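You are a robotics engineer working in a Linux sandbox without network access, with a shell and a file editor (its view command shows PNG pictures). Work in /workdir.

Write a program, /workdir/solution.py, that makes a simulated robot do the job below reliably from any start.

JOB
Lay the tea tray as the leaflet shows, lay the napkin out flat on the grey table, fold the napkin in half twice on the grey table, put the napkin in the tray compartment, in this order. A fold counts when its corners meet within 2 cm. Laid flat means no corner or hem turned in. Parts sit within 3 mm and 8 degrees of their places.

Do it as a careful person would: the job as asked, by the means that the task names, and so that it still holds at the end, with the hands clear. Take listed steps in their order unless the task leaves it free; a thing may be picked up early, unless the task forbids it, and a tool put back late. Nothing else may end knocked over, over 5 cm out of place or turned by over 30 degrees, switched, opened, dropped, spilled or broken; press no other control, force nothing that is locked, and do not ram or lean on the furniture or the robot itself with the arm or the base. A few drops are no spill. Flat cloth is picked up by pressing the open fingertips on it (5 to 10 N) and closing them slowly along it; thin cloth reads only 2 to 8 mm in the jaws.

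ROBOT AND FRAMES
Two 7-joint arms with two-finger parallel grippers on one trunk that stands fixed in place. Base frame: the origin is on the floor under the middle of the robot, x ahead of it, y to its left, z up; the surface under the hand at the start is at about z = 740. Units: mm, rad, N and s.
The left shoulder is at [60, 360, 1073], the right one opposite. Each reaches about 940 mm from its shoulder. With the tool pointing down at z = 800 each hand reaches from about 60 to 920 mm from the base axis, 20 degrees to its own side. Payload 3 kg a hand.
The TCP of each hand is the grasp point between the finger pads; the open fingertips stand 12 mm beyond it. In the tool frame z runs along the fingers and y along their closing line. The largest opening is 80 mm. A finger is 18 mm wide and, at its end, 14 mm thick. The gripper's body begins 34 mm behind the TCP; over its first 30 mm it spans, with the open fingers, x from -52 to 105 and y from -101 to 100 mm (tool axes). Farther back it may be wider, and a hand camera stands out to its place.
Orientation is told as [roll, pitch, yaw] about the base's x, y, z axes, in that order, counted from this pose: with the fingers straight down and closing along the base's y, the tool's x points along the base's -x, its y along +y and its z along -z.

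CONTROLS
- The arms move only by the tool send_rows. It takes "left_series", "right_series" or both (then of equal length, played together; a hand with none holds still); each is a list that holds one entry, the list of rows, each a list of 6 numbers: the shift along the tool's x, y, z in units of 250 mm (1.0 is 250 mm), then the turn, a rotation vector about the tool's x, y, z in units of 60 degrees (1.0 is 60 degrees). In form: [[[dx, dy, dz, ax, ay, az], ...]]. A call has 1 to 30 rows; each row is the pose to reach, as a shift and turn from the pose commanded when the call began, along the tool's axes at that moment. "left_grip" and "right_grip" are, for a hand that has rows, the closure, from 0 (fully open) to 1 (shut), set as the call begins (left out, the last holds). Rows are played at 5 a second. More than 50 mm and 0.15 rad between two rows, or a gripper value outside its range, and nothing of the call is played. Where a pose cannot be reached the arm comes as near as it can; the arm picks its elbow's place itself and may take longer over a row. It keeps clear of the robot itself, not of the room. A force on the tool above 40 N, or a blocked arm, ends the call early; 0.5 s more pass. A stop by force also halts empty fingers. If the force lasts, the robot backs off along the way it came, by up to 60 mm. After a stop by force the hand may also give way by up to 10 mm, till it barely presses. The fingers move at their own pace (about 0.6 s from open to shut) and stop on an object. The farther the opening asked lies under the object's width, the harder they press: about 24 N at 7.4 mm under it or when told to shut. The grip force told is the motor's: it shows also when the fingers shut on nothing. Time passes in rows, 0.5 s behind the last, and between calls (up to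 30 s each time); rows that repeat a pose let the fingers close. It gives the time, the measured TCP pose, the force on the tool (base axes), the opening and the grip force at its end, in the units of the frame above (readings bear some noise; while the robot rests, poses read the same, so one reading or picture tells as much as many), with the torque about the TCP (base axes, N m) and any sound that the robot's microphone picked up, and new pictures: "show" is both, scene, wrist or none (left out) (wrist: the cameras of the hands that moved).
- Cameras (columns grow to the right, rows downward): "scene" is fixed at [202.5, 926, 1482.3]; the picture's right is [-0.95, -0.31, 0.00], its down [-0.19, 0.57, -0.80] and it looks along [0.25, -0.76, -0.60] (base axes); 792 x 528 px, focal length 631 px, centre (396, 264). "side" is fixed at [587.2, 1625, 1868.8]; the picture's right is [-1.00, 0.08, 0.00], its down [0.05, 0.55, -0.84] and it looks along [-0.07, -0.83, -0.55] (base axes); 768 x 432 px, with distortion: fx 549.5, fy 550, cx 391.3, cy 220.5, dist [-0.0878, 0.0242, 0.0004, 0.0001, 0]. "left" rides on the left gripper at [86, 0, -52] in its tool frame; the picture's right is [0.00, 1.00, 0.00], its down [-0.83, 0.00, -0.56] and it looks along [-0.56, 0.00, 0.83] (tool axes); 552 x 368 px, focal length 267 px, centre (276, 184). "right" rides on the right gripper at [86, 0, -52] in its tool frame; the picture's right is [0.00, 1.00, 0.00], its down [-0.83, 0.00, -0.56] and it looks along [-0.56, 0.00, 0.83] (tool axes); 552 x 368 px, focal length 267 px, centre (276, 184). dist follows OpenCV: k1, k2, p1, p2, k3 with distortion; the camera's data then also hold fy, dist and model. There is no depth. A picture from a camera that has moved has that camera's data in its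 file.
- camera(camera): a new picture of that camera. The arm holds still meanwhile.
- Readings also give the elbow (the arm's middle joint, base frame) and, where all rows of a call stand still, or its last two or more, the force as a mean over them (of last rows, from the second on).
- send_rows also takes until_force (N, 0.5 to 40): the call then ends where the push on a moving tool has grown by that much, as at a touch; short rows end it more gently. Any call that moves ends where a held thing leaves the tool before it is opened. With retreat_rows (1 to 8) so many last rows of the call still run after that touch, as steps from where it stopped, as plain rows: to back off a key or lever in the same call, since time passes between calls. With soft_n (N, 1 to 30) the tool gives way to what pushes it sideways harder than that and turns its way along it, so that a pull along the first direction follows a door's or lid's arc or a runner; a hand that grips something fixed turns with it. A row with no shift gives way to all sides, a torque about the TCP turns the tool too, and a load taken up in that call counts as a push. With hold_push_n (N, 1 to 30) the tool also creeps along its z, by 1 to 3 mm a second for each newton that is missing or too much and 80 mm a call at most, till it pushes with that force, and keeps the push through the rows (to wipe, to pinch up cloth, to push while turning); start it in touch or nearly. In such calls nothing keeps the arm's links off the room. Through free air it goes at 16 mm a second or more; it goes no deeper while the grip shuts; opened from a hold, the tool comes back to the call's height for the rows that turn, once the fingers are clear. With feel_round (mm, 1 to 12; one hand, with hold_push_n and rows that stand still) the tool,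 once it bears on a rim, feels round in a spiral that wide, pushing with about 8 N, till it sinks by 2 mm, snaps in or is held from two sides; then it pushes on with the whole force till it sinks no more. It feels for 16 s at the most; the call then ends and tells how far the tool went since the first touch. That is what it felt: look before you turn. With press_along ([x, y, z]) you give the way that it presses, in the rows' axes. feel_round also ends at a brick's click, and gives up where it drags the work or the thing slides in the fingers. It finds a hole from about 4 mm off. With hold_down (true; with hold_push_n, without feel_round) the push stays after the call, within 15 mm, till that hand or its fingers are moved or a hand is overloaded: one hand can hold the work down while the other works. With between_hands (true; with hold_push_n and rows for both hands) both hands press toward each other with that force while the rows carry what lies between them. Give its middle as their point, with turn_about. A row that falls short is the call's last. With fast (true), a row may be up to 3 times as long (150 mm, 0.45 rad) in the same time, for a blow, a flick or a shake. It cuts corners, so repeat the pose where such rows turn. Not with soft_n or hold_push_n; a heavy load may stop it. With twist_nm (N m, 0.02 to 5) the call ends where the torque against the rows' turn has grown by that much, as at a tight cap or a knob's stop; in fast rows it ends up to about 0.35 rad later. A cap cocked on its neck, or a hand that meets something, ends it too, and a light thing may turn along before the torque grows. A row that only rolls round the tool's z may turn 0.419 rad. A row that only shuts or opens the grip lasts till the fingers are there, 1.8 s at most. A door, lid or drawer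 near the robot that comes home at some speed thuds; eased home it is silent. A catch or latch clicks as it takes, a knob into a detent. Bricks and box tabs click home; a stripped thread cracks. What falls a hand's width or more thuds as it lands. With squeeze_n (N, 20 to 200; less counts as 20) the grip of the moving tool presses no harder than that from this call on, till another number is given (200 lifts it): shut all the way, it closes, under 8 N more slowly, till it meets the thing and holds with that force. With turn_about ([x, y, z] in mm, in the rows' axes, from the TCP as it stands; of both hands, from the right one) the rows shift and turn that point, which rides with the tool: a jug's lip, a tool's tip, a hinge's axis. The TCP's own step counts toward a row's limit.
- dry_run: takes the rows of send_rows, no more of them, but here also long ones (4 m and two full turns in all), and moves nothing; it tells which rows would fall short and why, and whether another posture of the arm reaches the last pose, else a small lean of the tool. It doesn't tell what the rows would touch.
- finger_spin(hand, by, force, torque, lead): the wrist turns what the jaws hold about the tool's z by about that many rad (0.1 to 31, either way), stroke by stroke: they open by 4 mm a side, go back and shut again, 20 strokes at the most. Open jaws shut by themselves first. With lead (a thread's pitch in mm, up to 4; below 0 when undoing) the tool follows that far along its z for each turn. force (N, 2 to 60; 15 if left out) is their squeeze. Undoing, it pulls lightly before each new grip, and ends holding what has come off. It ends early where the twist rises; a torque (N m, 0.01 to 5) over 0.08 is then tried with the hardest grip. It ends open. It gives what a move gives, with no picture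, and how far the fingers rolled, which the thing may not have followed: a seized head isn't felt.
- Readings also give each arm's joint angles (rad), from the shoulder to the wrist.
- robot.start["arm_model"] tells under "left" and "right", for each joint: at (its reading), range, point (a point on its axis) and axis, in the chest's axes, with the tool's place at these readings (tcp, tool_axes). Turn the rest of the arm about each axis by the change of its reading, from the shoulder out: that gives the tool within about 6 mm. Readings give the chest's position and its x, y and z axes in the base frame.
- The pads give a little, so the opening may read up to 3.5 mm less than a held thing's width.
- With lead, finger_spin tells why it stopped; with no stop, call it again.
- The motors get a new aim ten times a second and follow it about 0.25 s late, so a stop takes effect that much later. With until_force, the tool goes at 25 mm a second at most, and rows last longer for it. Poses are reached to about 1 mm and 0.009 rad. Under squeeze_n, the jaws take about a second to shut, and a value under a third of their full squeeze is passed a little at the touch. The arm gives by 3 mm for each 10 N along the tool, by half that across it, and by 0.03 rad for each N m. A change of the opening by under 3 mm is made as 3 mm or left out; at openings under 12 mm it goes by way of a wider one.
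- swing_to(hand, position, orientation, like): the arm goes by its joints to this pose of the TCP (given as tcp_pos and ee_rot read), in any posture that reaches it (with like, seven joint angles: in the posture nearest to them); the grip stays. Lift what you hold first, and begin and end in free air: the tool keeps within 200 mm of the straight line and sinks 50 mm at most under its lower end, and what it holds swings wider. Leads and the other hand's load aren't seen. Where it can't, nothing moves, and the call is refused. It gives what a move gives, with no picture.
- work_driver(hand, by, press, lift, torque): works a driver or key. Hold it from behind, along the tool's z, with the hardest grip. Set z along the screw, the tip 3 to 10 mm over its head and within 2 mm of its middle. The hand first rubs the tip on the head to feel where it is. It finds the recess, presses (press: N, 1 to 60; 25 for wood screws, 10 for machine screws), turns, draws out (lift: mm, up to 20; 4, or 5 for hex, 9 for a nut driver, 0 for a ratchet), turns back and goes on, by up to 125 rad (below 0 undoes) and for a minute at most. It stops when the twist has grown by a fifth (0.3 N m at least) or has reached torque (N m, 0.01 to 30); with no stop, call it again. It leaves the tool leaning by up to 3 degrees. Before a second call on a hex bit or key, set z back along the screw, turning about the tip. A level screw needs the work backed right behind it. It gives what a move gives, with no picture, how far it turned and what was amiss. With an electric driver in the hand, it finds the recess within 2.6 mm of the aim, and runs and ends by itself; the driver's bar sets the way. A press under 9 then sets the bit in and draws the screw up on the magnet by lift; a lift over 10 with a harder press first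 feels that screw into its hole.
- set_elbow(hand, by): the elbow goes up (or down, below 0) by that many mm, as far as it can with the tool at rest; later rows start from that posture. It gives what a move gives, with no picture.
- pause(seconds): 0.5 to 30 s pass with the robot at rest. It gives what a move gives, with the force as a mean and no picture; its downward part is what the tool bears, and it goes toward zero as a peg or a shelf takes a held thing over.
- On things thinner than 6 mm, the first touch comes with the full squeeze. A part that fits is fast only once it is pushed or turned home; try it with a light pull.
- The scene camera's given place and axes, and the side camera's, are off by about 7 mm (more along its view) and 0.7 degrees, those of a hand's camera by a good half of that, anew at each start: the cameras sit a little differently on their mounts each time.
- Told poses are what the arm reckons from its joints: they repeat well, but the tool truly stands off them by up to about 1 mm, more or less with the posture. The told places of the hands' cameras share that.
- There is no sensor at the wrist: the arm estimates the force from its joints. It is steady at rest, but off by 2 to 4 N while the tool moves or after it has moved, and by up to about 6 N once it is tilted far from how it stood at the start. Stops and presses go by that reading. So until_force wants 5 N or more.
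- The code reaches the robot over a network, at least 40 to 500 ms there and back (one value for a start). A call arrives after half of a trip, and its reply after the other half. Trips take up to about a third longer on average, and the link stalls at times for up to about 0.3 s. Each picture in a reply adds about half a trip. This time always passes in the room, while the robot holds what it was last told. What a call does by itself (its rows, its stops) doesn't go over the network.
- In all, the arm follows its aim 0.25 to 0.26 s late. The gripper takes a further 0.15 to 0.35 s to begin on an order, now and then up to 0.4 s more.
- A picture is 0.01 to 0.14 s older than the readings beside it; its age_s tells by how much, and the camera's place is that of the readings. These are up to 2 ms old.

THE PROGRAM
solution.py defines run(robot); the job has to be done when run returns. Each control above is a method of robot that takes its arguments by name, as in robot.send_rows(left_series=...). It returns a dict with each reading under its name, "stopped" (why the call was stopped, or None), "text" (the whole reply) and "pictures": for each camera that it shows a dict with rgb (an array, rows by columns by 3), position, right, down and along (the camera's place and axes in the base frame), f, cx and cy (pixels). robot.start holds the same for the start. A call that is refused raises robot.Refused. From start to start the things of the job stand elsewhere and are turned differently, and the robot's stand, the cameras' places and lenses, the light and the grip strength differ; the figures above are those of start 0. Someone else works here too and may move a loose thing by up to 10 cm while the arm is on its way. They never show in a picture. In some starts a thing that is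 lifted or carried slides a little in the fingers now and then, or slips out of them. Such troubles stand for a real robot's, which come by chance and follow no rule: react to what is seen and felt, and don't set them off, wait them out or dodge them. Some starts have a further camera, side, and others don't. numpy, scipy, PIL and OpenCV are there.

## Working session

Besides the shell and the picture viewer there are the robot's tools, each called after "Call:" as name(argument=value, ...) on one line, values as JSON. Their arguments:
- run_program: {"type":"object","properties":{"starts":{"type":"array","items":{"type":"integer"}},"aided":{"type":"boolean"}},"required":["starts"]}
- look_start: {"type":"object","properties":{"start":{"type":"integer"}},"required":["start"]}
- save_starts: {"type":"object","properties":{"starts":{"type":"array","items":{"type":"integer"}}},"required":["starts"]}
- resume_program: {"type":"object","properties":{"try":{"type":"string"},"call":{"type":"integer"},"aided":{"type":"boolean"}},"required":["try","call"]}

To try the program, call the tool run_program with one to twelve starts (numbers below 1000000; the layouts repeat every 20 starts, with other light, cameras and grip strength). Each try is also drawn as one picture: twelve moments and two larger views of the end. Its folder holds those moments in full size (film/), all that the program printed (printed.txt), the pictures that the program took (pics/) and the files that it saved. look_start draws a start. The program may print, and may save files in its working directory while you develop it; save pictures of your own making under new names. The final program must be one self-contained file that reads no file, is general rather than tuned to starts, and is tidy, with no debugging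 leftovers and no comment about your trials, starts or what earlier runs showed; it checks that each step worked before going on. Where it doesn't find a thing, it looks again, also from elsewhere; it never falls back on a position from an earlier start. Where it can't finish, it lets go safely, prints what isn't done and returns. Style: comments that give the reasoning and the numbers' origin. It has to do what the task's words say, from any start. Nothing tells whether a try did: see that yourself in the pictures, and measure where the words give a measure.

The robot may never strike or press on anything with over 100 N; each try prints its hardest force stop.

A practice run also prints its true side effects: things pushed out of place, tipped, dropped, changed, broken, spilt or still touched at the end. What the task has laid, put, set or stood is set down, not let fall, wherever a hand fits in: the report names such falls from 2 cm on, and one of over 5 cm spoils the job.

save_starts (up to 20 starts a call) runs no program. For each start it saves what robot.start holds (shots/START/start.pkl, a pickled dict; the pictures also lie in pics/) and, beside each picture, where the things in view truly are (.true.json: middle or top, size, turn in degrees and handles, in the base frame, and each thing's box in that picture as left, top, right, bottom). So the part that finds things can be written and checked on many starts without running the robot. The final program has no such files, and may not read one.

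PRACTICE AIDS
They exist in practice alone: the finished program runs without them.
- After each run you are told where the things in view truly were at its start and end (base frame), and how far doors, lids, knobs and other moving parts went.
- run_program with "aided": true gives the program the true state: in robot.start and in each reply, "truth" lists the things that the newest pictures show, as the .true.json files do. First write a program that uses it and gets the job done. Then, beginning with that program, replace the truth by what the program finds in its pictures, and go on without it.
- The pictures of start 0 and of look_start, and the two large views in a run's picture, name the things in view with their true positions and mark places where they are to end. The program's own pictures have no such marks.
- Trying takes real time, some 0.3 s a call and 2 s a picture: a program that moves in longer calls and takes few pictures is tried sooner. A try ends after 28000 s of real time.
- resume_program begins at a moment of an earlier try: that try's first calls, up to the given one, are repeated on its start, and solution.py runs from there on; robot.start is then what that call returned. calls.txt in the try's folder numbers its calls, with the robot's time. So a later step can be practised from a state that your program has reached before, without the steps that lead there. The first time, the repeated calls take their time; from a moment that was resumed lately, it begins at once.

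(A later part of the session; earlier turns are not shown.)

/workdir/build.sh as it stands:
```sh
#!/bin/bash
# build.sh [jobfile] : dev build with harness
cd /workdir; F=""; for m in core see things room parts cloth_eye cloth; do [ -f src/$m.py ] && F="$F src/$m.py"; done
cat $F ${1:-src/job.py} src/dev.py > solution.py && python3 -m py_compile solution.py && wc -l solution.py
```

```bash
cd /workdir; cat src/room.py src/job.py src/dev.py
```

```text
# ---------------------------------------------------------------- the room


def eye_pose(target, distance, yaw=0.0, tilt=0.0):
    """The tool's pose at which its camera looks at `target`, `tilt` ahead of straight down."""
    R = attitude(yaw, (CAMERA_PITCH - tilt) * heading(yaw))
    return Pose(target - distance * (R @ CAMERA.R)[:, 2] - R @ CAMERA.p, R)


# Between them these two views cover the table's front half. A hand with nothing to do waits here.
LOOKOUT = {LEFT: eye_pose(vec(510, 420, TABLE), 440), RIGHT: eye_pose(vec(510, -290, TABLE), 440)}
HANDS_APART = 230.0  # two half widths of a hand, and some air


def hand_boxes(opening):
    """The hand as boxes that run back to the wrist: least and greatest x, half width in y, and z of the front face."""
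    finger = opening / 2
    return vec([-9, 9, finger + 14.5, TIP], [-11, 11, finger + 21, -6], [-11, 11, finger + 27, -14], [-20, 20, 101, -34],
               [-32, 32, 102, -42], [-52, 0, 18, -43], [0, 115, 20, -46], [-60, 60, 60, -100])


def clearance(pose, opening, points):
    """The least distance from the hand to these points; below zero they are in its way."""
    x, y, z = local(pose, points[norm(points - drawn_back(pose, 130).p) < 250]).T
    x_low, x_high, half, front = hand_boxes(opening).T[..., None]
    beyond = np.stack([np.maximum(x_low - x, x - x_high), abs(y) - half, np.maximum(z - front, -300 - z)], -1)
    return np.min(norm(np.maximum(beyond, 0)) + np.minimum(beyond.max(-1), 0), initial=50)


def hand_corners(pose, opening):
    return apply(pose, np.vstack([box((low, high), (-half, half), [z]) for low, high, half, z in hand_boxes(opening)]))


def above(hand, point, height, yaw):
    """The pose that points at `point` from `height`, as nearly straight down as the arm's reach allows."""
    outward = unit((point - SHOULDER[hand])[:2])
    poses = [drawn_back(Pose(point, attitude(yaw, lean * outward)), height) for lean in np.linspace(-0.6, 0.6, 13)]
    return max(poses, key=lambda pose: min(comfort(hand, pose), 0.4) - 0.2 * norm(lean_of(-pose.R[:, 2])))


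class Room(Arms):
    """Keeps track of where things are, and moves the hands clear of them."""

    def __init__(self, robot):
        super().__init__(robot)
        self.chart = Chart(vec(550, 0), vec(400, 850), 3.0)  # all that the arms reach
        self.mount, self.parts = {}, {}
        self.table = self.leaflet = self.board = self.tray = None
        self.napkin = np.zeros((0, 3))

    # ------------------------------------------------------------ looking

    def look(self, hand):
        picture = self.robot.camera(camera=hand)["pictures"][hand]
        if hand not in self.mount:
            self.mount[hand] = rough_mount(picture)
        view = View(picture, self.mount[hand]).hide_fingers(self.width(hand))
        if self.leaflet:  # its pictures of the things must not pass for the things
            view.hide(self.leaflet_points())
        return view

    def look_round(self, hand, point, height, turns=(-0.8, 0.8)):
        """Pictures of a place from above it; turning the wrist takes the camera round it."""
        yaws = bearing(point - SHOULDER[hand]) - SIDE[hand] * 0.3 + vec(*turns)
        now = yaw_and_lean(hand, self.pose(hand))[0]
        views = []
        for yaw in yaws if abs(yaws[0] - now) < abs(yaws[-1] - now) else yaws[::-1]:
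            self.go(hand, above(hand, point, height, yaw), opening=80)
            views.append(self.look(hand))
        return views

    def survey(self):
        """Finds the table and what is on it, and the hand cameras' true mounts."""
        views = []
        for poses in ({hand: eye_pose(vec(690, 50 + 230 * SIDE[hand], TABLE), 490, tilt=0.45) for hand in HANDS}, LOOKOUT):
            self.move({hand: [pose, pose] for hand, pose in poses.items()}, opening=80)
            views += [self.look(hand) for hand in HANDS]
        chart, slopes = self.chart, self.chart.slopes(views, TABLE)
        self.table = chart.best_pose(lambda R: chart.outline(slopes, TABLE_HALF, R), range(-4, 5))
        self.find_tray(views)
        slopes *= self.bare_table(views)[..., None]

        def leaflet_foot(R):
            # Of all the lines on the leaflet, only its foot has plain table in front of it.
            rise, foot = chart.rising(slopes, R[:, 0]), vec(-LEAFLET_HALF[0], 0, 0)
            return (chart.around(rise, (grid((0, LEAFLET_HALF[1]), 3) + foot) @ R.T)
                    - chart.around(rise, (grid((6, LEAFLET_HALF[1]), 3) + foot - vec(16, 0, 0)) @ R.T))
        self.leaflet = chart.best_pose(leaflet_foot, range(-20, 21))
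        self.find_board(views)
        for hand, name, model in ((LEFT, "board", board_edges), (RIGHT, "tray", tray_edges)):
            own = views[HANDS.index(hand)::2] + self.look_round(hand, getattr(self, name).p, 270, (-1.3, 0, 1.3))
            self.mount[hand], pose = fine_mount([view.picture for view in own], self.mount[hand], getattr(self, name), model)
            setattr(self, name, pose)
            self.go(hand, LOOKOUT[hand])
            dbg("MOUNT", hand, self.mount[hand] * [1, 1, 1, 57, 57, 57], off(name, pose))
        dbg("ROOM", off("table", self.table), off("leaflet", self.leaflet))

    def bare_table(self, views):
        """The chart's cells that are on the table and clear of the tray and the napkin."""
        return ((outside(self.table, TABLE_HALF, self.chart.points) < -15) & (outside(self.tray, TRAY_HALF, self.chart.points) > 20)
                & ~grown(self.chart.share(views, "yellow", TABLE) > 0, 3))

    def find_tray(self, views):
        chart = self.chart
        wood = chart.share(views, "wood", TABLE + 16) * (outside(self.table, TABLE_HALF, chart.points) < -10)
        rough = chart.best_pose(lambda R: chart.around(wood, grid(TRAY_HALF, chart.cell) @ R.T), range(0, 180, 3))
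        poses = [fit(views, nudged(rough, vec(0, 0, 0, 0, 0, way)), tray_edges, LEVEL, (12, 7, 4, 2)) for way in (0, np.pi)]
        # The outline is the same either way round; the rings tell which it is.
        self.tray = max(poses, key=lambda pose: sum(
            scan([view], pose, lambda *seen: tray_edges(*seen)[-4:], grid((9, 9), 1.5), 2.5)[0] for view in views))
        if chart.read(wood, apply(self.tray, grid(TRAY_HALF, 10))).mean() < 0.35:
            raise Failed("the tea tray is not to be seen")

    def find_board(self, views):
        chart = self.chart
        allowed = self.bare_table(views) & (outside(self.leaflet, LEAFLET_HALF + vec(0, 60), chart.points) > 20)
        slopes = chart.slopes(views, TABLE + BOARD_TOP) * allowed[..., None]
        rough = chart.best_pose(lambda R: chart.outline(slopes, BOARD_HALF, R), range(-90, 90, 3))
        self.board = fit(views, rough, board_edges, LEVEL, (6, 3))

    def overview(self):
        """Looks from both lookouts, and searches anew for whatever is not where it was."""
        for hand in HANDS:
            self.go(hand, LOOKOUT[hand], opening=80)
        views = [self.look(hand) for hand in HANDS]
        self.tray = fit(views, self.tray, tray_edges, LEVEL, (5, 2))
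        if agreement(views[1:], self.tray, tray_edges)[0] < 0.45:
            self.find_tray(views)
        self.find_napkin(views)
        self.find_parts(views)

    def find_napkin(self, views):
        """Points that the napkin may fill: those that every view shows yellow. Crumpled, it is about 60 mm high."""
        on_table = outside(self.table, TABLE_HALF, self.chart.points) < 0
        self.napkin = np.vstack([
            at(self.chart.points[::3, ::3][grown(on_table & (self.chart.share(views, "yellow", z) > 0.9), -2)[::3, ::3]], z)
            for z in TABLE + vec(5, 25, 45, 60)])

    def find_parts(self, views):
        """Confirms the parts that are still in their places, then searches what is left of the pictures for the others."""
        lost = []
        for part in (TEAPOT, CUP, LID, SAUCER, INFUSER):  # the most distinct first
            pose = self.parts.get(part)
            near = [view for view in views if pose and view.shows(apply(pose, part.points)).mean() > 0.6]
            if pose and (self.is_seated(part) or not near or max(
                    likeness([view], fit([view], pose, part.edges, LEVEL, (4, 2)), part) for view in near) > 0.45):
                continue
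            lost.append(part)
            self.parts.pop(part, None)
        for view, (part, pose) in itertools.product(views, self.parts.items()):
            part.hide(view, pose)
        for part in lost:
            score, pose = find_part(views, part, self.chart, outside(self.table, TABLE_HALF, self.chart.points) < -15, self.ground)
            dbg("FOUND", part.name, score, off(part, pose))
            if score > 0.45:
                self.parts[part] = pose
                for view in views:
                    part.hide(view, pose)

    # ------------------------------------------------------------ what is where

    def seat(self, part):
        """The part's place as the leaflet shows it. The teapot's handle (its x) points to the small ring."""
        support, offset = SEATS[part]
        return compose(self.tray if support is None else self.parts[support], Pose(offset, np.eye(3)))

    def is_seated(self, part):
        """The task allows 3 mm and 8 degrees; some of that is left for the error of seeing."""
        support = SEATS[part][0]
        if part not in self.parts or not (support is None or self.is_seated(support)):
            return False
        error = compose(inverse(self.seat(part)), self.parts[part])
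        shift, twist = apply(error, part.middle) - part.middle, abs(bearing(error.R[:, 0])) * (part is TEAPOT)
        return norm(shift[:2]) < 2.6 and abs(shift[2]) < 3 and max(tilt_of(error), twist) < np.radians(5)

    def ground(self, points):
        return (TABLE + BOARD_TOP * (outside(self.board, BOARD_HALF, points) < 0)
                + TRAY_FLOOR * (outside(self.tray, TRAY_HALF, points) < 0))

    def leaflet_points(self):
        face = grid(LEAFLET_HALF + vec(0, 15), 16)
        return apply(self.leaflet, at(face, np.minimum(1.55 * (face[:, 0] + LEAFLET_HALF[0]), LEAFLET_TOP)))  # it leans back 33 degrees

    def obstacles(self, but=None):
        """Points of everything that stands up from the table, and of the wall at its right end."""
        rims = [np.linspace(*ends, 70) for half in (TRAY_HALF, TRAY_HALF - TRAY_WALL) for _, _, ends in sides(half)]
        rims.append(grid((TRAY_HALF[0], TRAY_WALL / 2), 5) + vec(0, DIVIDER_Y, 0))
        wall = box(np.arange(-345, 345, 25), [-TABLE_HALF[1]], np.arange(0, 700, 25))
        return np.vstack([apply(self.tray, at(np.vstack(rims), TRAY_RIM)), apply(self.table, wall), self.leaflet_points(),
                          *([] if but == "napkin" else [self.napkin]),
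                          *(apply(pose, part.points) for part, pose in self.parts.items() if part is not but)])

    # ------------------------------------------------------------ moving

    def route(self, hand, goal, load):
        """Waypoints to `goal`: the straight line, or else the least rise and detour that keep clear and within reach.

        load: points of what the hand holds, in the tool frame.
        """
        start, obstacles, routes = self.pose(hand), self.obstacles(), []
        nearest = cKDTree(obstacles)

        def room_at(pose):
            room = clearance(pose, 80, obstacles)
            if load is not None:
                room = min(room, nearest.query(apply(pose, load[::5]), distance_upper_bound=50)[0].min())
            return min(room / 15, 1 + 3 * comfort(hand, pose), 1)

        enough = min(room_at(start), room_at(goal)) - 0.1
        for rise, outward in itertools.product((None, 0, 40, 80, 130), (0, 70)):
            level = max(start.p[2], goal.p[2]) + (rise or 0)
            ends = [start, goal] if rise is None else [Pose(at(pose.p, level), pose.R) for pose in (start, goal)]
            middle = between(hand, *ends, [0.5])[0]
            points = [ends[0], shifted(middle, outward * unit(at(middle.p - SHOULDER[hand], 0))), ends[1], goal]
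            room = min(room_at(pose) for a, b in zip([start] + points, points)
                       for pose in between(hand, a, b, np.linspace(0, 1, rows_needed(hand, a, b, 25) + 1)[1:]))
            if room >= enough:
                return points
            routes.append((room, points))
        dbg("NO CLEAR ROUTE", enough, [r[0] for r in routes])
        return best_of(routes)

    def go(self, hand, goal, load=None, opening=None):
        """Through free air to `goal`."""
        def raised(pose):
            return Pose(at(pose.p, max(pose.p[2], TABLE + 150)), pose.R)  # above the lidded teapot

        # Straight lines wind the arm up little by little, till its elbow is at the wall or a joint at its
        # limit. So long ways with an empty hand go by the joints, and end in the plain posture.
        for by_joints in (load is None and norm((goal.p - self.pose(hand).p)[:2]) > 120, True):
            if by_joints:
                if raised(self.pose(hand)).p[2] > self.pose(hand).p[2] + 5:
                    self.move({hand: raised(self.pose(hand))}, opening=opening)
                self.swing(hand, raised(goal))
            if rows_needed(hand, self.pose(hand), goal, 3) == 1 and (opening or 0) < self.width(hand) + 3:
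                return
            if self.move({hand: self.route(hand, goal, load)}, step=47 if load is None else 35, opening=opening):
                return
            if "left the tool" in (self.reading["stopped"] or ""):
                raise Failed("it slipped out of the fingers")
        raise Failed(f"the {hand} hand does not get to its goal")


def run(robot):
    room = Room(robot)
    try:
        room.survey()
        TeaSet(room).lay()
        room.overview()
    except Failed as failure:
        print("Not done:", failure)

# ---- dev harness
import pickle as _pk, time as _tm, traceback as _tb
np.set_printoptions(suppress=True,precision=1,linewidth=220)
_out=open('out.txt','w')
def dbg(*a):
    _out.write(' '.join(('%.3g'%x if abs(x)<100 else '%.1f'%x) if isinstance(x,(float,np.floating)) else str(x) for x in a)+'\n'); _out.flush()
class Spy:
    def __init__(s,robot):
        s._r=robot; s.Refused=robot.Refused; s.log=[]; s.n=0; s.tag=''; s.truth={}
        s.start=robot.start
        if 'left_tcp_pos' not in s.start: s.start=robot.pause(seconds=0.5); s.n+=1
        s.state=s.start; s._t(s.start); s.t0=_tm.time(); s.tl=_tm.process_time()
    def _t(s,r):
        for t in r.get('truth') or []: s.truth[t['name']]=t
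    def __getattr__(s,name):
        f=getattr(s._r,name)
        def g(**k):
            cpu=_tm.process_time()-s.tl
            try: r=f(**k)
            except s.Refused as e:
                s.n+=1; dbg('  #%d'%s.n,name,'REFUSED',str(e)[:300]); s.tl=_tm.process_time(); raise
            s.n+=1; s._t(r)
            if 'clock' in r: s.state={a:b for a,b in r.items() if a not in('pictures','truth','text')}
            txt=''
            if 'clock' in r:
                for h in HANDS:
                    if h+'_series' in k or k.get('hand')==h or name=='pause':
                        txt+=' %s%s%s w%.1f F%s'%(h[0].upper(),np.round(r[h+'_tcp_pos'],1).tolist(),np.round(r[h+'_ee_rot'],2).tolist(),r[h+'_width'],r.get(h+'_mean force',r[h+'_force']))
                txt=txt.replace(', ',',')+' t%.1f'%r['clock']
            ex={a:b for a,b in k.items() if 'series' not in a and a not in('position','orientation')}
            bad={a:b for a,b in r.items() if 'reach' in a or 'short' in a or 'sound' in a or 'heard' in a or 'micro' in a}
            dbg('  #%d'%s.n,name,ex or '',txt,r['stopped'] or '',bad or '','rt%.0f'%(_tm.time()-s.t0),'cpu%.1f'%cpu if cpu>.5 else '')
            for c,p in (r.get('pictures') or {}).items():
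                s.log.append(('#%d %s'%(s.n,s.tag),{'pictures':{c:p},'state':s.state,'truth':r.get('truth')}))
            s.tl=_tm.process_time()
            return r
        return g
    def nap(s):
        t=s.truth['napkin']; c=np.array(t['own_corners'])
        dbg('NAP',c.astype(int).tolist(),t['lies_open'],t['top_z'],norm(c-np.roll(c,-1,0)),{k:v for k,v in t.items() if k not in('name','centre','corners','own_corners','lies_open','top_z','box')} or ''); return c
_run=run
def run(robot):
    global SPY
    SPY=Spy(robot)
    try: _run(SPY)
    except Exception:
        dbg(_tb.format_exc()); print(_tb.format_exc()[-400:])
    finally: _pk.dump(SPY.log,open('log.pkl','wb'))
_NAMES={'teapot':'clay teapot','infuser':'tea infuser','lid':'teapot lid','saucer':'cup saucer','cup':'tea cup','tray':'tea tray','board':'white parts board','table':'grey table','leaflet':'leaflet'}
def off(thing,pose):
    if pose is None: return 'none'
    n=thing if isinstance(thing,str) else thing.name; t=SPY.truth.get(_NAMES[n])
    c=pose.p if isinstance(thing,str) else apply(pose,thing.middle)
    y=np.degrees(bearing(pose.R[:,0])); tl=np.degrees(tilt_of(pose))
    if not t: return '@%s y%.0f t%.0f'%(c,y,tl)
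    e=c-vec(*t.get('centre',t.get('top')))
    return '@%s err%s'%(c.round().astype(int),e[:2] if isinstance(thing,str) else e)+(' y%.1f/%.0f'%(y,t['yaw']) if n in('teapot','tray','leaflet') else '')+('' if isinstance(thing,str) else ' t%.1f/%.0f'%(tl,t['tilt']))
```

```bash
cd /workdir; cat src/parts.py
```

```text
# ---------------------------------------------------------------- laying the tray

HOVER = 115.0  # from this far above, the camera sees past a held part to its seat
GRASP_GAP, RELEASE_GAP = 14.0, 7.0  # how much wider than a part the jaws are to take it and to let it go


def grips(part):
    """The tool's possible poses on a part, in the part's frame: turned about its axis and pitched about the closing line."""
    spins = np.radians([0, 15, -15, 30, -30, 180, 165, 195, 150, 210] if part is TEAPOT else np.arange(0, 360, 15))
    # The teapot is too tall for the palm to be pitched over it; flat parts leave the fingertips little room.
    pitches = {TEAPOT: (0,), LID: (0, 0.3, -0.3), SAUCER: (0, 0.2, -0.2, 0.4, -0.4)}.get(part, (0, 0.3, -0.3, 0.5, -0.5, 0.7, -0.7))
    pads = (part.grip_height - 3) * UP  # the pads' middle is 3 mm beyond the TCP
    return [(pitch, drawn_back(Pose(pads, attitude(spin, pitch * heading(spin))), 3)) for pitch in pitches for spin in spins]


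class TeaSet:
    """Lays the tray. The right hand seats every part; one it cannot take upright is first stood on the table for it."""

    def __init__(self, room):
        self.room = room
        self.holding = None  # hand, part, and the part's pose in the tool frame

    def lay(self):
        for part in SEATS:
            trouble = "it would not sit in its place"
            for _ in range(8):
                if self.room.is_seated(part):
                    break
                try:
                    self.advance(part)
                except Failed as failure:
                    trouble = str(failure)
                    dbg("FAILED", trouble)
            if not self.room.is_seated(part):
                raise Failed(f"the {part.name} is not in its place: {trouble}")

    def advance(self, part):
        """Brings the part one move nearer to its seat."""
        room = self.room
        self.put_aside()
        self.find(part)
        hand = RIGHT if room.parts[part].p[1] < LOOKOUT[LEFT].p[1] - HANDS_APART else LEFT
        self.inspect(hand, part)
        if room.is_seated(part):
            return
        hand, grasp, spot = self.plan(part)
        room.go(OTHER[hand], LOOKOUT[OTHER[hand]])
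        self.pick(hand, part, grasp)
        self.place(spot)
        if spot is None:
            self.check(part)

    def still_held(self):
        if self.holding and self.room.width(self.holding[0]) < self.holding[1].width - 6:
            self.holding = None
        return self.holding

    def put_aside(self):
        """Stands a part that is still in a hand on the table."""
        if self.still_held():
            hand = self.holding[0]
            self.place(self.free_spot(hand, self.room.pose(hand).p))

    # ------------------------------------------------------------ seeing

    def find(self, part):
        room = self.room
        room.overview()
        # Fingers, or taller things, may hide it from the lookouts.
        for y, x in itertools.product((450, 130, -200), (600, 400)):
            if part in room.parts:
                return
            hand = LEFT if y > 0 else RIGHT
            room.go(OTHER[hand], LOOKOUT[OTHER[hand]])
            room.find_parts(room.look_round(hand, vec(x, y, TABLE), 280))
        if part not in room.parts:
            raise Failed("it is not to be seen")

    def hide_others(self, views, part):
        """Masks the parts that stand nearer to the camera than this one."""
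        middle = apply(self.room.parts[part], part.middle)
        for view, (other, pose) in itertools.product(views, self.room.parts.items()):
            if norm(apply(pose, other.middle) - view.camera.p) < norm(middle - view.camera.p) - 1:
                other.hide(view, pose)
        return views

    def inspect(self, hand, part):
        room = self.room
        middle = apply(room.parts[part], part.middle)
        views = self.hide_others(room.look_round(hand, middle, HOVER + 25), part)
        score, pose = settle(views, part, [room.parts.pop(part)], room.ground)
        if score < 0.7:
            score, pose = max((score, pose), find_part(views, part, Chart(middle, vec(150, 150), 3.0), True, room.ground), key=first)
        dbg("INSPECT", hand, part.name, score, off(part, pose))
        if score < 0.45:
            raise Failed("it is no longer where it was seen")
        room.parts[part] = pose

    def check(self, part):
        """Measures a part that has just been seated, and the tray in the same pictures."""
        room = self.room
        views = self.hide_others(room.look_round(RIGHT, apply(room.parts[part], part.middle), HOVER + 35, (-0.6, 0.6)), part)
        free = fit(views, room.parts[part], part.seated_edges, FREE, (9, 5, 3, 2))
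        level = fit(views, upright(part, free), part.seated_edges, UPRIGHT, (3, 2))
        free_score, level_score = (likeness(views, pose, part, part.seated_edges) for pose in (free, level))
        room.parts[part] = level if level_score > 0.85 * free_score else free
        dbg("CHECK", part.name, free_score, level_score, off(part, free), off(part, level), "seat", local(room.seat(part), room.parts[part].p), room.is_seated(part))
        if max(free_score, level_score) < 0.45:
            del room.parts[part]

    def in_hand(self):
        """Measures the held part anew, as it may have slid or swung between the pads; gives the view and its pose in the tool."""
        if not self.still_held():
            raise Failed("it slipped out of the fingers")
        hand, part, held = self.holding
        view, found = self.room.look(hand), []
        slides = box(np.arange(-8, 9, 2), [0], np.arange(-4, 13, 2)) @ view.tool.R.T
        for swing in (None, 0, 0.2, -0.2, 0.45, -0.45):
            guess = compose(nudged(view.tool, vec(0, 0, 0, 0, swing or 0, 0)), held)
            if swing is not None:
                guess = scan([view], guess, part.edges, slides, over=7)[1]
            pose = fit([view], guess, part.edges, FREE / 3, (8, 4, 3, 2))
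            found.append((likeness([view], pose, part), compose(inverse(view.tool), pose)))
            if found[-1][0] > 0.65:
                break
        dbg("HELD", part.name, vec(*map(first, found)) * 100, "slid", apply(best_of(found), part.middle) - apply(held, part.middle), off(part, compose(view.tool, best_of(found))))
        self.holding = hand, part, best_of(found)
        return view, best_of(found)

    # ------------------------------------------------------------ planning

    def merit(self, hand, pose, opening, obstacles):
        """How good a pose is to take or leave a part at; minus infinity if the hand cannot be there."""
        ease = min(comfort(hand, p) for p in (pose, drawn_back(pose, HOVER), shifted(pose, HOVER * UP)))
        if ease < 0 or SIDE[hand] * (pose.p[1] - LOOKOUT[OTHER[hand]].p[1]) < HANDS_APART:
            return -np.inf
        corners = hand_corners(pose, opening)
        room = min(clearance(pose, opening, obstacles), 3 * np.min(corners[:, 2] - self.room.ground(corners)), 16)
        return np.sqrt(room) + ease - 2 * norm(lean_of(-pose.R[:, 2])) ** 2 - 0.1 * yaw_and_lean(hand, pose)[2] if room > 1 else -np.inf

    def leave_pose(self, hand, part, held, spot):
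        """The best (merit, tool pose) that stands the held part upright on `spot`, or with None in its seat."""
        room = self.room
        place = room.seat(part) if spot is None else Pose(spot, np.eye(3))
        obstacles = room.obstacles(but=part)
        if spot is None:  # what lies right under the part is its seat, not in the way
            obstacles = obstacles[norm((obstacles - place.p)[:, :2]) > 30]
        spins = [0] if part is TEAPOT and spot is None else np.radians(np.arange(0, 360, 10))
        poses = [compose(nudged(place, vec(0, 0, 0, 0, 0, spin)), inverse(held)) for spin in spins]
        return max(((self.merit(hand, pose, part.width + RELEASE_GAP, obstacles), pose) for pose in poses), key=first)

    def free_spot(self, hand, near):
        """Level ground with room around it, that this hand and the right one both reach."""
        room = self.room
        spots = room.chart.points[::4, ::4].reshape(-1, 2)
        good = (outside(room.table, TABLE_HALF, spots) < -65) & (abs(outside(room.board, BOARD_HALF, spots)) > 36)
        good &= outside(room.tray, TRAY_HALF, spots) > 0
        for reacher in (hand, RIGHT):
            good &= abs(norm(spots - SHOULDER[reacher][:2]) - 540) < 195
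            good &= SIDE[reacher] * (spots[:, 1] - LOOKOUT[OTHER[reacher]].p[1]) > HANDS_APART + 10
        if not good.any():
            raise Failed("there is no room to stand it on the table")
        spots = spots[good]
        spot = spots[np.argmax(np.minimum(cKDTree(room.obstacles()[:, :2]).query(spots)[0], 100) - 0.05 * norm(spots - near[:2]))]
        return at(spot, room.ground(spot))

    def plan(self, part):
        """The hand, its pose on the part, and the spot to stand the part on (None: its seat)."""
        pose, obstacles = self.room.parts[part], self.room.obstacles(but=part)
        if part is not TEAPOT:  # a round part has no front; this way one closing line is level
            pose = Pose(pose.p, tipped(lean_of(pose.R[:, 2])) @ turn(bearing(pose.R[:, 2]) * UP))
        for hand, to_seat in ((RIGHT, True), (LEFT, False), (RIGHT, False)):
            spot = None if to_seat else self.free_spot(hand, pose.p)
            leaving, options = {}, []
            for index, (pitch, grip) in enumerate(grips(part)):
                taking = self.merit(hand, compose(pose, grip), min(part.width + GRASP_GAP, 80), obstacles)
                if taking > -np.inf and not (to_seat and (pitch or tilt_of(pose) > 0.6)):
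                    kind = index if part is TEAPOT else pitch
                    if kind not in leaving:
                        leaving[kind] = self.leave_pose(hand, part, inverse(grip), spot)[0]
                    options.append((taking + leaving[kind], compose(pose, grip)))
            if options and max(options, key=first)[0] > -np.inf:
                dbg("PLAN", part.name, hand, spot, max(options, key=first)[0], yaw_and_lean(hand, best_of(options)))
                return hand, best_of(options), spot
        raise Failed("no hand can take it as it lies")

    # ------------------------------------------------------------ handling

    def pick(self, hand, part, grasp):
        room = self.room
        room.go(hand, drawn_back(grasp, HOVER), opening=80)
        # Someone may have moved the part meanwhile: look once more above it, and again round it before closing.
        for back, options in ((50, {"opening": part.width + GRASP_GAP}), (0, {"until_force": 8}), (0, None)):
            view = self.hide_others([room.look(hand)], part)[0]
            seen = fit([view], room.parts[part], part.edges, vec(3, 3, 3, 1e-5, 1e-5, 1e-5), (9, 5, 3))
            dbg("NEAR", back, likeness([view], seen, part), seen.p - room.parts[part].p)
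            there = likeness([view], seen, part) > 0.3 and norm(seen.p - room.parts[part].p) < 6
            if not there or (options and not room.move({hand: [drawn_back(grasp, back)] * 2}, step=30, **options)):
                room.move({hand: drawn_back(grasp, HOVER)}, step=20)
                raise Failed("it is not where the fingers came to take it")
        room.rest([hand], 3, opening=0)
        if abs(room.width(hand) - part.width + 1) > 4.5:
            room.rest([hand], 2, opening=max(room.width(hand), part.width) + RELEASE_GAP)
            room.move({hand: drawn_back(grasp, HOVER)}, step=20)
            raise Failed("the fingers did not close on it")
        self.holding = hand, part, compose(inverse(room.pose(hand)), room.parts.pop(part))
        room.shift([hand], 40 * UP, step=15)

    def place(self, spot):
        """Stands the held part on `spot`, or with None in its seat."""
        room, (hand, part, _) = self.room, self.holding
        held = self.in_hand()[1]
        merit, goal = self.leave_pose(hand, part, held, spot)
        if merit == -np.inf and spot is None:
            raise Failed("it has shifted too far in the fingers")
        room.go(hand, shifted(goal, (HOVER if spot is None else 40) * UP), load=apply(held, part.points))
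        view, held = self.in_hand()
        if spot is None:
            self.aim(view, part, held)
        place = room.seat(part) if spot is None else Pose(spot, np.eye(3))
        if part is not TEAPOT or spot is not None:
            place = Pose(place.p, upright(part, compose(view.tool, held)).R)
        goal = compose(place, inverse(held))
        # Stop just above the seat's rim, so that the last move is short and hence exact.
        entry = shifted(goal, (12 + (part.pieces[0][:, 2].max() if spot is None else 0)) * UP)
        room.move({hand: [entry] * 2}, step=25)
        room.move({hand: shifted(goal, -6 * UP)}, step=2.5, until_force=6)
        standing = compose(room.pose(hand), held)
        dbg("DOWN", part.name, standing.p - place.p, "merit", merit)
        if spot is None and standing.p[2] > place.p[2] + 5.5:
            room.move({hand: shifted(entry, 20 * UP)}, step=15)
            raise Failed("it does not go into its seat")
        room.rest([hand], 2, opening=part.width + RELEASE_GAP)
        self.holding, room.parts[part] = None, standing
        room.move({hand: [drawn_back(room.pose(hand), back) for back in (10, 30, 75)]}, step=25)

    def aim(self, view, part, held):
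        """Measures the seat in the picture that shows the held part, so that the camera's errors cancel."""
        room, support = self.room, SEATS[part][0]
        part.hide(view, compose(view.tool, held))
        for other in set(room.parts) - {support} - ({TEAPOT} if support is INFUSER else set()):
            other.hide(view, room.parts[other])
        before, model = (room.tray, tray_edges) if support is None else (room.parts[support], support.seated_edges)
        seen = fit([view], before, model, LEVEL, (7, 4, 2))
        dbg("AIM", agreement([view], seen, model), seen.p - before.p, off(support or "tray", seen))
        if agreement([view], seen, model)[0] < 0.4:
            room.parts.pop(support, None)
            raise Failed("its seat is no longer where it was seen")
        if support is None:
            room.tray = seen
        else:
            room.parts[support] = seen
```

```bash
cd /workdir; ./build.sh; cat src/see.py
```

```text
1319 solution.py


# ---------------------------------------------------------------- pictures

# The hand camera as told: its place in the tool frame, and its right, down and viewing axes.
CAMERA_PITCH = 0.596
CAMERA = Pose(vec(86, 0, -52), turn([0, -CAMERA_PITCH, 0]) @ turn(np.pi / 2 * UP))
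LIGHT, DARK, WARM, CLAY, GREEN, ANY = range(6)  # what falls off across an edge; ANY is light, either way


def apply(pose, points):
    return points @ pose.R.T + pose.p


def local(pose, points):
    return (points - pose.p) @ pose.R


def compose(a, b):
    return Pose(apply(a, b.p), a.R @ b.R)


def inverse(pose):
    return Pose(-pose.p @ pose.R, pose.R.T)


def nudged(pose, change):
    """The pose shifted and turned by six numbers along its own axes."""
    return compose(pose, Pose(change[:3], turn(change[3:])))


def box(*spans):
    return np.array(list(itertools.product(*spans)), float)


def sample(image, pixels, outside=0.0):
    flat = pixels.reshape(-1, 2)[:, ::-1].T
    return ndimage.map_coordinates(image, flat, np.float32, order=1, cval=outside).reshape(pixels.shape[:-1])


def disc(radius):
    return cv2.getStructuringElement(cv2.MORPH_ELLIPSE, (2 * radius + 1,) * 2)


def grown(mask, by):
    operation = cv2.dilate if by > 0 else cv2.erode
    return operation(mask.astype(np.uint8), disc(abs(by))) > 0


def white_balanced(rgb):
    """Takes the colour cast out: the commonest nearly grey colour is the grey table."""
    image = cv2.GaussianBlur(rgb.astype(np.float32), (0, 0), 0.7) + 1
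    pixels = image[::4, ::4].reshape(-1, 3)
    tints = np.log(pixels / pixels[:, 1:2])[pixels[:, 1] >= np.percentile(pixels[:, 1], 25)]
    cast = vec(0.04, 0, -0.04)
    for reach in (0.25, 0.12, 0.06):
        near = norm(tints - cast) < reach
        if near.mean() > 0.03:
            cast = np.median(tints[near], 0)
    return image / np.exp(cast).astype(np.float32)


class View:
    """A hand camera's picture, with its colours sorted and its pose corrected by `mount`."""

    def __init__(self, picture, mount):
        axes = np.column_stack([picture["right"], picture["down"], picture["along"]])
        self.told = Pose(vec(*picture["position"]), Rotation.from_matrix(axes).as_matrix())
        self.picture = picture
        self.tool = compose(self.told, inverse(CAMERA))
        self.camera = nudged(self.told, mount)
        self.focal, self.centre = picture["f"], vec(picture["cx"], picture["cy"]) - 0.5
        r, g, b = cv2.split(white_balanced(picture["rgb"]))
        light = (r + g + b) / 3
        # The clay channel is weighted so that the tray's wood, like grey, gives nothing.
        # Colour comes out about half as sharp as light, hence the doubling.
        self.channels = (light, -light, 2 * (r - b), 2 * (r - 2.2 * g + 1.2 * b), 2 * (g - r), light)
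        self.shape = light.shape
        # Between red (0) and yellow (1), clay lies at 0.2, the tray's wood at 0.44 and the napkin at 0.67.
        self.hue = (g - b) / np.maximum(r - b, 1)
        self.saturation = (r - b) / (r + 12)
        self.greenness = (g - r) / (g + 12)
        self.clear = np.ones(self.shape, bool)

    def project(self, points, camera=None):
        seen = local(camera or self.camera, points)
        return self.centre + self.focal * seen[..., :2] / np.maximum(seen[..., 2:], 5.0)

    def on_level(self, pixels, z):
        rays = at((pixels - self.centre) / self.focal, 1.0) @ self.camera.R.T
        return self.camera.p + rays * (z - self.camera.p[2]) / np.minimum(rays[..., 2:], -0.02)

    def covered_by(self, points):
        mask = np.zeros(self.shape, np.uint8)
        cv2.fillConvexPoly(mask, cv2.convexHull(np.round(self.project(points)).astype(np.int32)), 1)
        return mask > 0

    def hide(self, points):
        self.clear &= ~grown(self.covered_by(points), 3)

    def hide_fingers(self, opening):
        tip = box((-9.5, 9.5), (0, 14.5), (-6.5, 12))
        shank = np.vstack([box((-9.5, 9.5), (4, 14.5), [-6]), box((-11, 11), (8, 27), (-22, -45))])
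        for piece, side in itertools.product((tip, shank), (-1, 1)):
            self.hide(apply(self.tool, (piece + vec(0, opening / 2, 0)) * vec(1, side, 1)))
        return self

    def shows(self, points):
        return sample(self.clear, self.project(points)) > 0.99

    def colour(self, name):
        if name == "green":
            return self.clear & (self.greenness > 0.09)
        if name == "black":
            surround = cv2.morphologyEx(self.channels[LIGHT], cv2.MORPH_CLOSE, np.ones((121, 121), np.uint8))
            return self.clear & (self.channels[LIGHT] < 0.55 * surround) & (self.saturation < 0.25) & (self.greenness < 0.06)
        if name == "steel":
            # Steel mirrors the grey table and shows only by its sharp lights and darks.
            contrast = cv2.morphologyEx(np.log(self.channels[LIGHT]), cv2.MORPH_GRADIENT, disc(3))
            return grown(self.clear & (self.saturation < 0.3), -5) & (contrast > 0.25)
        low, high, least = {"clay": (-0.2, 0.32, 0.3), "wood": (0.32, 0.55, 0.27), "yellow": (0.55, 0.95, 0.2)}[name]
        return self.clear & (self.hue > low) & (self.hue < high) & (self.saturation > least)


# ---------------------------------------------------------------- fitting models to edges

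# Points of a model's edges in its own frame, for each the direction in the picture
# in which its channel falls off, and that channel.
Edges = namedtuple("Edges", "points normals channel")


def edges_of(view, pose, points, tangents, outward, channel):
    """Edges from points along curves; `outward` tells the side on which the channel is lower."""
    pixels, ahead, out = (view.project(apply(pose, p)) for p in (points, points + tangents, points + outward))
    normals = across(unit(ahead - pixels))
    return Edges(points, normals * np.sign(np.sum(normals * (out - pixels), -1))[:, None], channel)


def line_edges(view, pose, a, b, outward, channel, count):
    points = a + np.linspace(0.06, 0.94, count)[:, None] * (b - a)
    return edges_of(view, pose, points, unit(b - a), outward, channel)


def circle(radius, z, count=48):
    return at(radius * heading(np.arange(count) * 2 * np.pi / count), z)


def circle_edges(view, pose, centre, radius, outward, channel):
    spokes = circle(1.0, 0.0, 36)
    return edges_of(view, pose, centre + radius * spokes, np.cross(UP, spokes), outward * spokes, channel)


def fall_off(view, edges, pixels, offsets, over=1.5):
    """How far the edges' channel falls within `over` px at each of `offsets` along the normals, and if that is in view."""
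    spots = pixels[..., None, :] + offsets[:, None] * edges.normals[:, None, :]
    half = over / 2 * edges.normals[:, None, :]
    image = view.channels[edges.channel]
    fall = sample(image, spots - half, np.nan) - sample(image, spots + half, np.nan)
    visible = np.isfinite(fall) & (sample(view.clear, spots) > 0.5)
    fall = np.where(visible, fall, 0.0)
    return (abs(fall) if edges.channel == ANY else fall), visible


def scan(views, pose, model, shifts, over=4.0):
    """Tries the model at each of `shifts` from `pose`; gives the best score (0 to 1) and pose."""
    score, count = np.zeros(len(shifts)), np.zeros(len(shifts))
    for view in views:
        for edges in model(view, pose):
            pixels = view.project(apply(pose, edges.points) + shifts[:, None])
            fall, visible = fall_off(view, edges, pixels, np.zeros(1), over)
            score += (fall / (abs(fall) + 10)).sum((1, 2))
            count += (0.25 + 0.75 * visible).sum((1, 2))  # what is out of sight counts a little against it
    best = np.argmax(score / count)
    return score[best] / count[best], shifted(pose, shifts[best])


def find_edges(view, pose, edges, reach):
    """The nearest clear edge within `reach` px of each model point: its pixel and a weight."""
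    pixels = view.project(apply(pose, edges.points))
    offsets = np.arange(-reach - 0.5, reach + 0.6, 0.5)
    fall, visible = fall_off(view, edges, pixels, offsets)
    before, here, after = fall[:, :-2], fall[:, 1:-1], fall[:, 2:]
    peaks = (here > before) & (here >= after) & visible[:, :-2] & visible[:, 2:]
    merit = np.where(peaks, np.sqrt(np.maximum(here, 0)) * np.exp(-0.7 * (offsets[1:-1] / reach) ** 2), 0)
    best = np.arange(len(pixels)), merit.argmax(1)
    between_samples = 0.25 * (before[best] - after[best]) / np.minimum((before - 2 * here + after)[best], -1e-6)
    found = pixels + (offsets[1:-1][best[1]] + np.clip(between_samples, -0.25, 0.25))[:, None] * edges.normals
    # Grain makes steps of up to 2 grey levels.
    return found, np.clip((here[best] - 2) / 5, 0, 1) * (merit[best] > 0) * visible[:, len(offsets) // 2]


def edge_misfit(views, poses, model, reach):
    """Matches a model to each view; gives a function from new poses and cameras to the misses in px."""
    matches = []
    for view, pose in zip(views, poses):
        groups = [(edges.points, edges.normals, *find_edges(view, pose, edges, reach)) for edges in model(view, pose)]
        matches.append([np.concatenate(column) for column in zip(*groups)])

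    def misses(new_poses, cameras):
        return np.concatenate([
            weight * np.sum((view.project(apply(pose, points), camera) - found) * normals, -1)
            for view, pose, camera, (points, normals, found, weight) in zip(views, new_poses, cameras, matches)])
    return misses


def solve(misses, start, spread, reach):
    """Robust least squares of `misses`, with each unknown expected within its `spread` of zero."""
    softness = 0.2 + 0.2 * reach

    def cost(x):
        miss = misses(x * spread) / softness
        return np.concatenate([softness * np.sign(miss) * np.sqrt(np.log1p(miss ** 2)), x])
    return least_squares(cost, start / spread, method="lm", max_nfev=25 * len(start), ftol=1e-5).x * spread


def fit(views, pose, model, spread, reaches):
    """The pose near `pose` at which the model's edges lie on those of the pictures."""
    change = np.zeros(6)
    for reach in reaches:
        misses = edge_misfit(views, [nudged(pose, change)] * len(views), model, reach)
        change = solve(lambda x: misses([nudged(pose, x)] * len(views), [view.camera for view in views]),
                       change, spread, reach)
    return nudged(pose, change)


def agreement(views, pose, model):
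    """The share of the model's visible edges that the pictures bear out, and the share that is visible."""
    borne, shown = [], []
    for view in views:
        for edges in model(view, pose):
            points = apply(pose, edges.points)
            slack = 0.9 + 0.5 * view.focal / norm(pose.p - view.camera.p)  # about a pixel, and half a mm
            found, weight = find_edges(view, pose, edges, round(slack) + 2)
            borne.append(weight * (norm(found - view.project(points)) < slack))
            shown.append(view.shows(points))
    borne, shown = np.concatenate(borne), np.concatenate(shown)
    return borne[shown].sum() / max(shown.sum(), 20), shown.mean()


# ---------------------------------------------------------------- the table from above


class Chart:
    """A grid over part of the table, on which pictures are laid as if seen from straight above."""

    def __init__(self, middle, half, cell):
        self.origin, self.cell = middle[:2] - half, cell
        self.points = np.stack(np.meshgrid(*map(np.arange, self.origin, middle[:2] + half, [cell] * 2), indexing="ij"), -1)

    def lay(self, view, image, z):
        """The picture at the level z; nan where the camera did not see that."""
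        return sample(np.where(view.clear, image, np.nan), view.project(at(self.points, z)), np.nan)

    def share(self, views, colour, z):
        """The share of the views that show this colour, of those that show the place."""
        return mean_seen([self.lay(view, view.colour(colour), z) for view in views])

    def read(self, layer, points):
        return sample(layer, ((points[..., :2] - self.origin) / self.cell)[..., ::-1])

    def slopes(self, views, z):
        """For each view, the relative rise of the light from cell to cell."""
        return np.array([np.stack(np.gradient(np.log(self.lay(view, view.channels[LIGHT], z))), -1) for view in views])

    def around(self, layer, offsets):
        """For each cell, the mean of the layer at these offsets from it."""
        cells = np.round(offsets[:, :2] / self.cell).astype(int)
        reach = abs(cells).max(0)
        kernel = np.zeros(2 * reach + 1, np.float32)
        kernel[tuple((cells + reach).T)] = 1
        return cv2.filter2D(layer.astype(np.float32), -1, kernel / kernel.sum(), borderType=cv2.BORDER_CONSTANT)

    def rising(self, slopes, way):
        """Where the light rises sharply in the direction `way`, to within a cell; shadows' flanks stay under 2%."""
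        rise = mean_seen(np.clip((slopes @ way[:2].astype(np.float32) - 0.02) / 0.04, 0, 1))
        return cv2.dilate(rise, disc(1))

    def outline(self, slopes, half, R):
        """How well each cell suits as the middle of a bright rectangle; the root favours evidence on every side."""
        return np.mean([np.sqrt(0.01 + self.around(self.rising(slopes, -R @ outward), np.linspace(*ends, 200) @ R.T))
                        for outward, _, ends in sides(half)], 0)

    def best_pose(self, score, degrees):
        """The level pose, turned by one of `degrees`, at which the layer score(rotation) is highest."""
        found = []
        for R in (turn(np.radians(angle) * UP) for angle in degrees):
            layer = score(R)
            best = np.unravel_index(layer.argmax(), layer.shape)
            found.append((layer[best], Pose(at(self.points[best], TABLE), R)))
        return best_of(found)


def sides(half):
    """For each side of a rectangle: its outward direction, its distance from the middle and its two ends."""
    for outward in circle(1.0, 0.0, 4).round():
        middle, along = outward * at(half, 0), np.cross(UP, outward) * at(half, 0)
        yield outward, norm(middle), np.array([middle - along, middle + along])


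def grid(half, step):
    """Points that fill a level rectangle, at most `step` apart."""
    return box(*(np.linspace(-h, h, 2 * int(np.ceil(h / step)) + 1) for h in half), [0])


def outside(pose, half, points):
    """How far points lie outside a level rectangle; below zero within it."""
    beyond = abs(local(pose, at(points, pose.p[2]))[..., :2]) - half
    return norm(np.maximum(beyond, 0)) + np.minimum(beyond.max(-1), 0)


def mean_seen(layers):
    return np.nansum(layers, 0) / np.maximum(np.isfinite(layers).sum(0), 1)


def first(entry):
    return entry[0]


def best_of(scored):
    return max(scored, key=first)[1]
```

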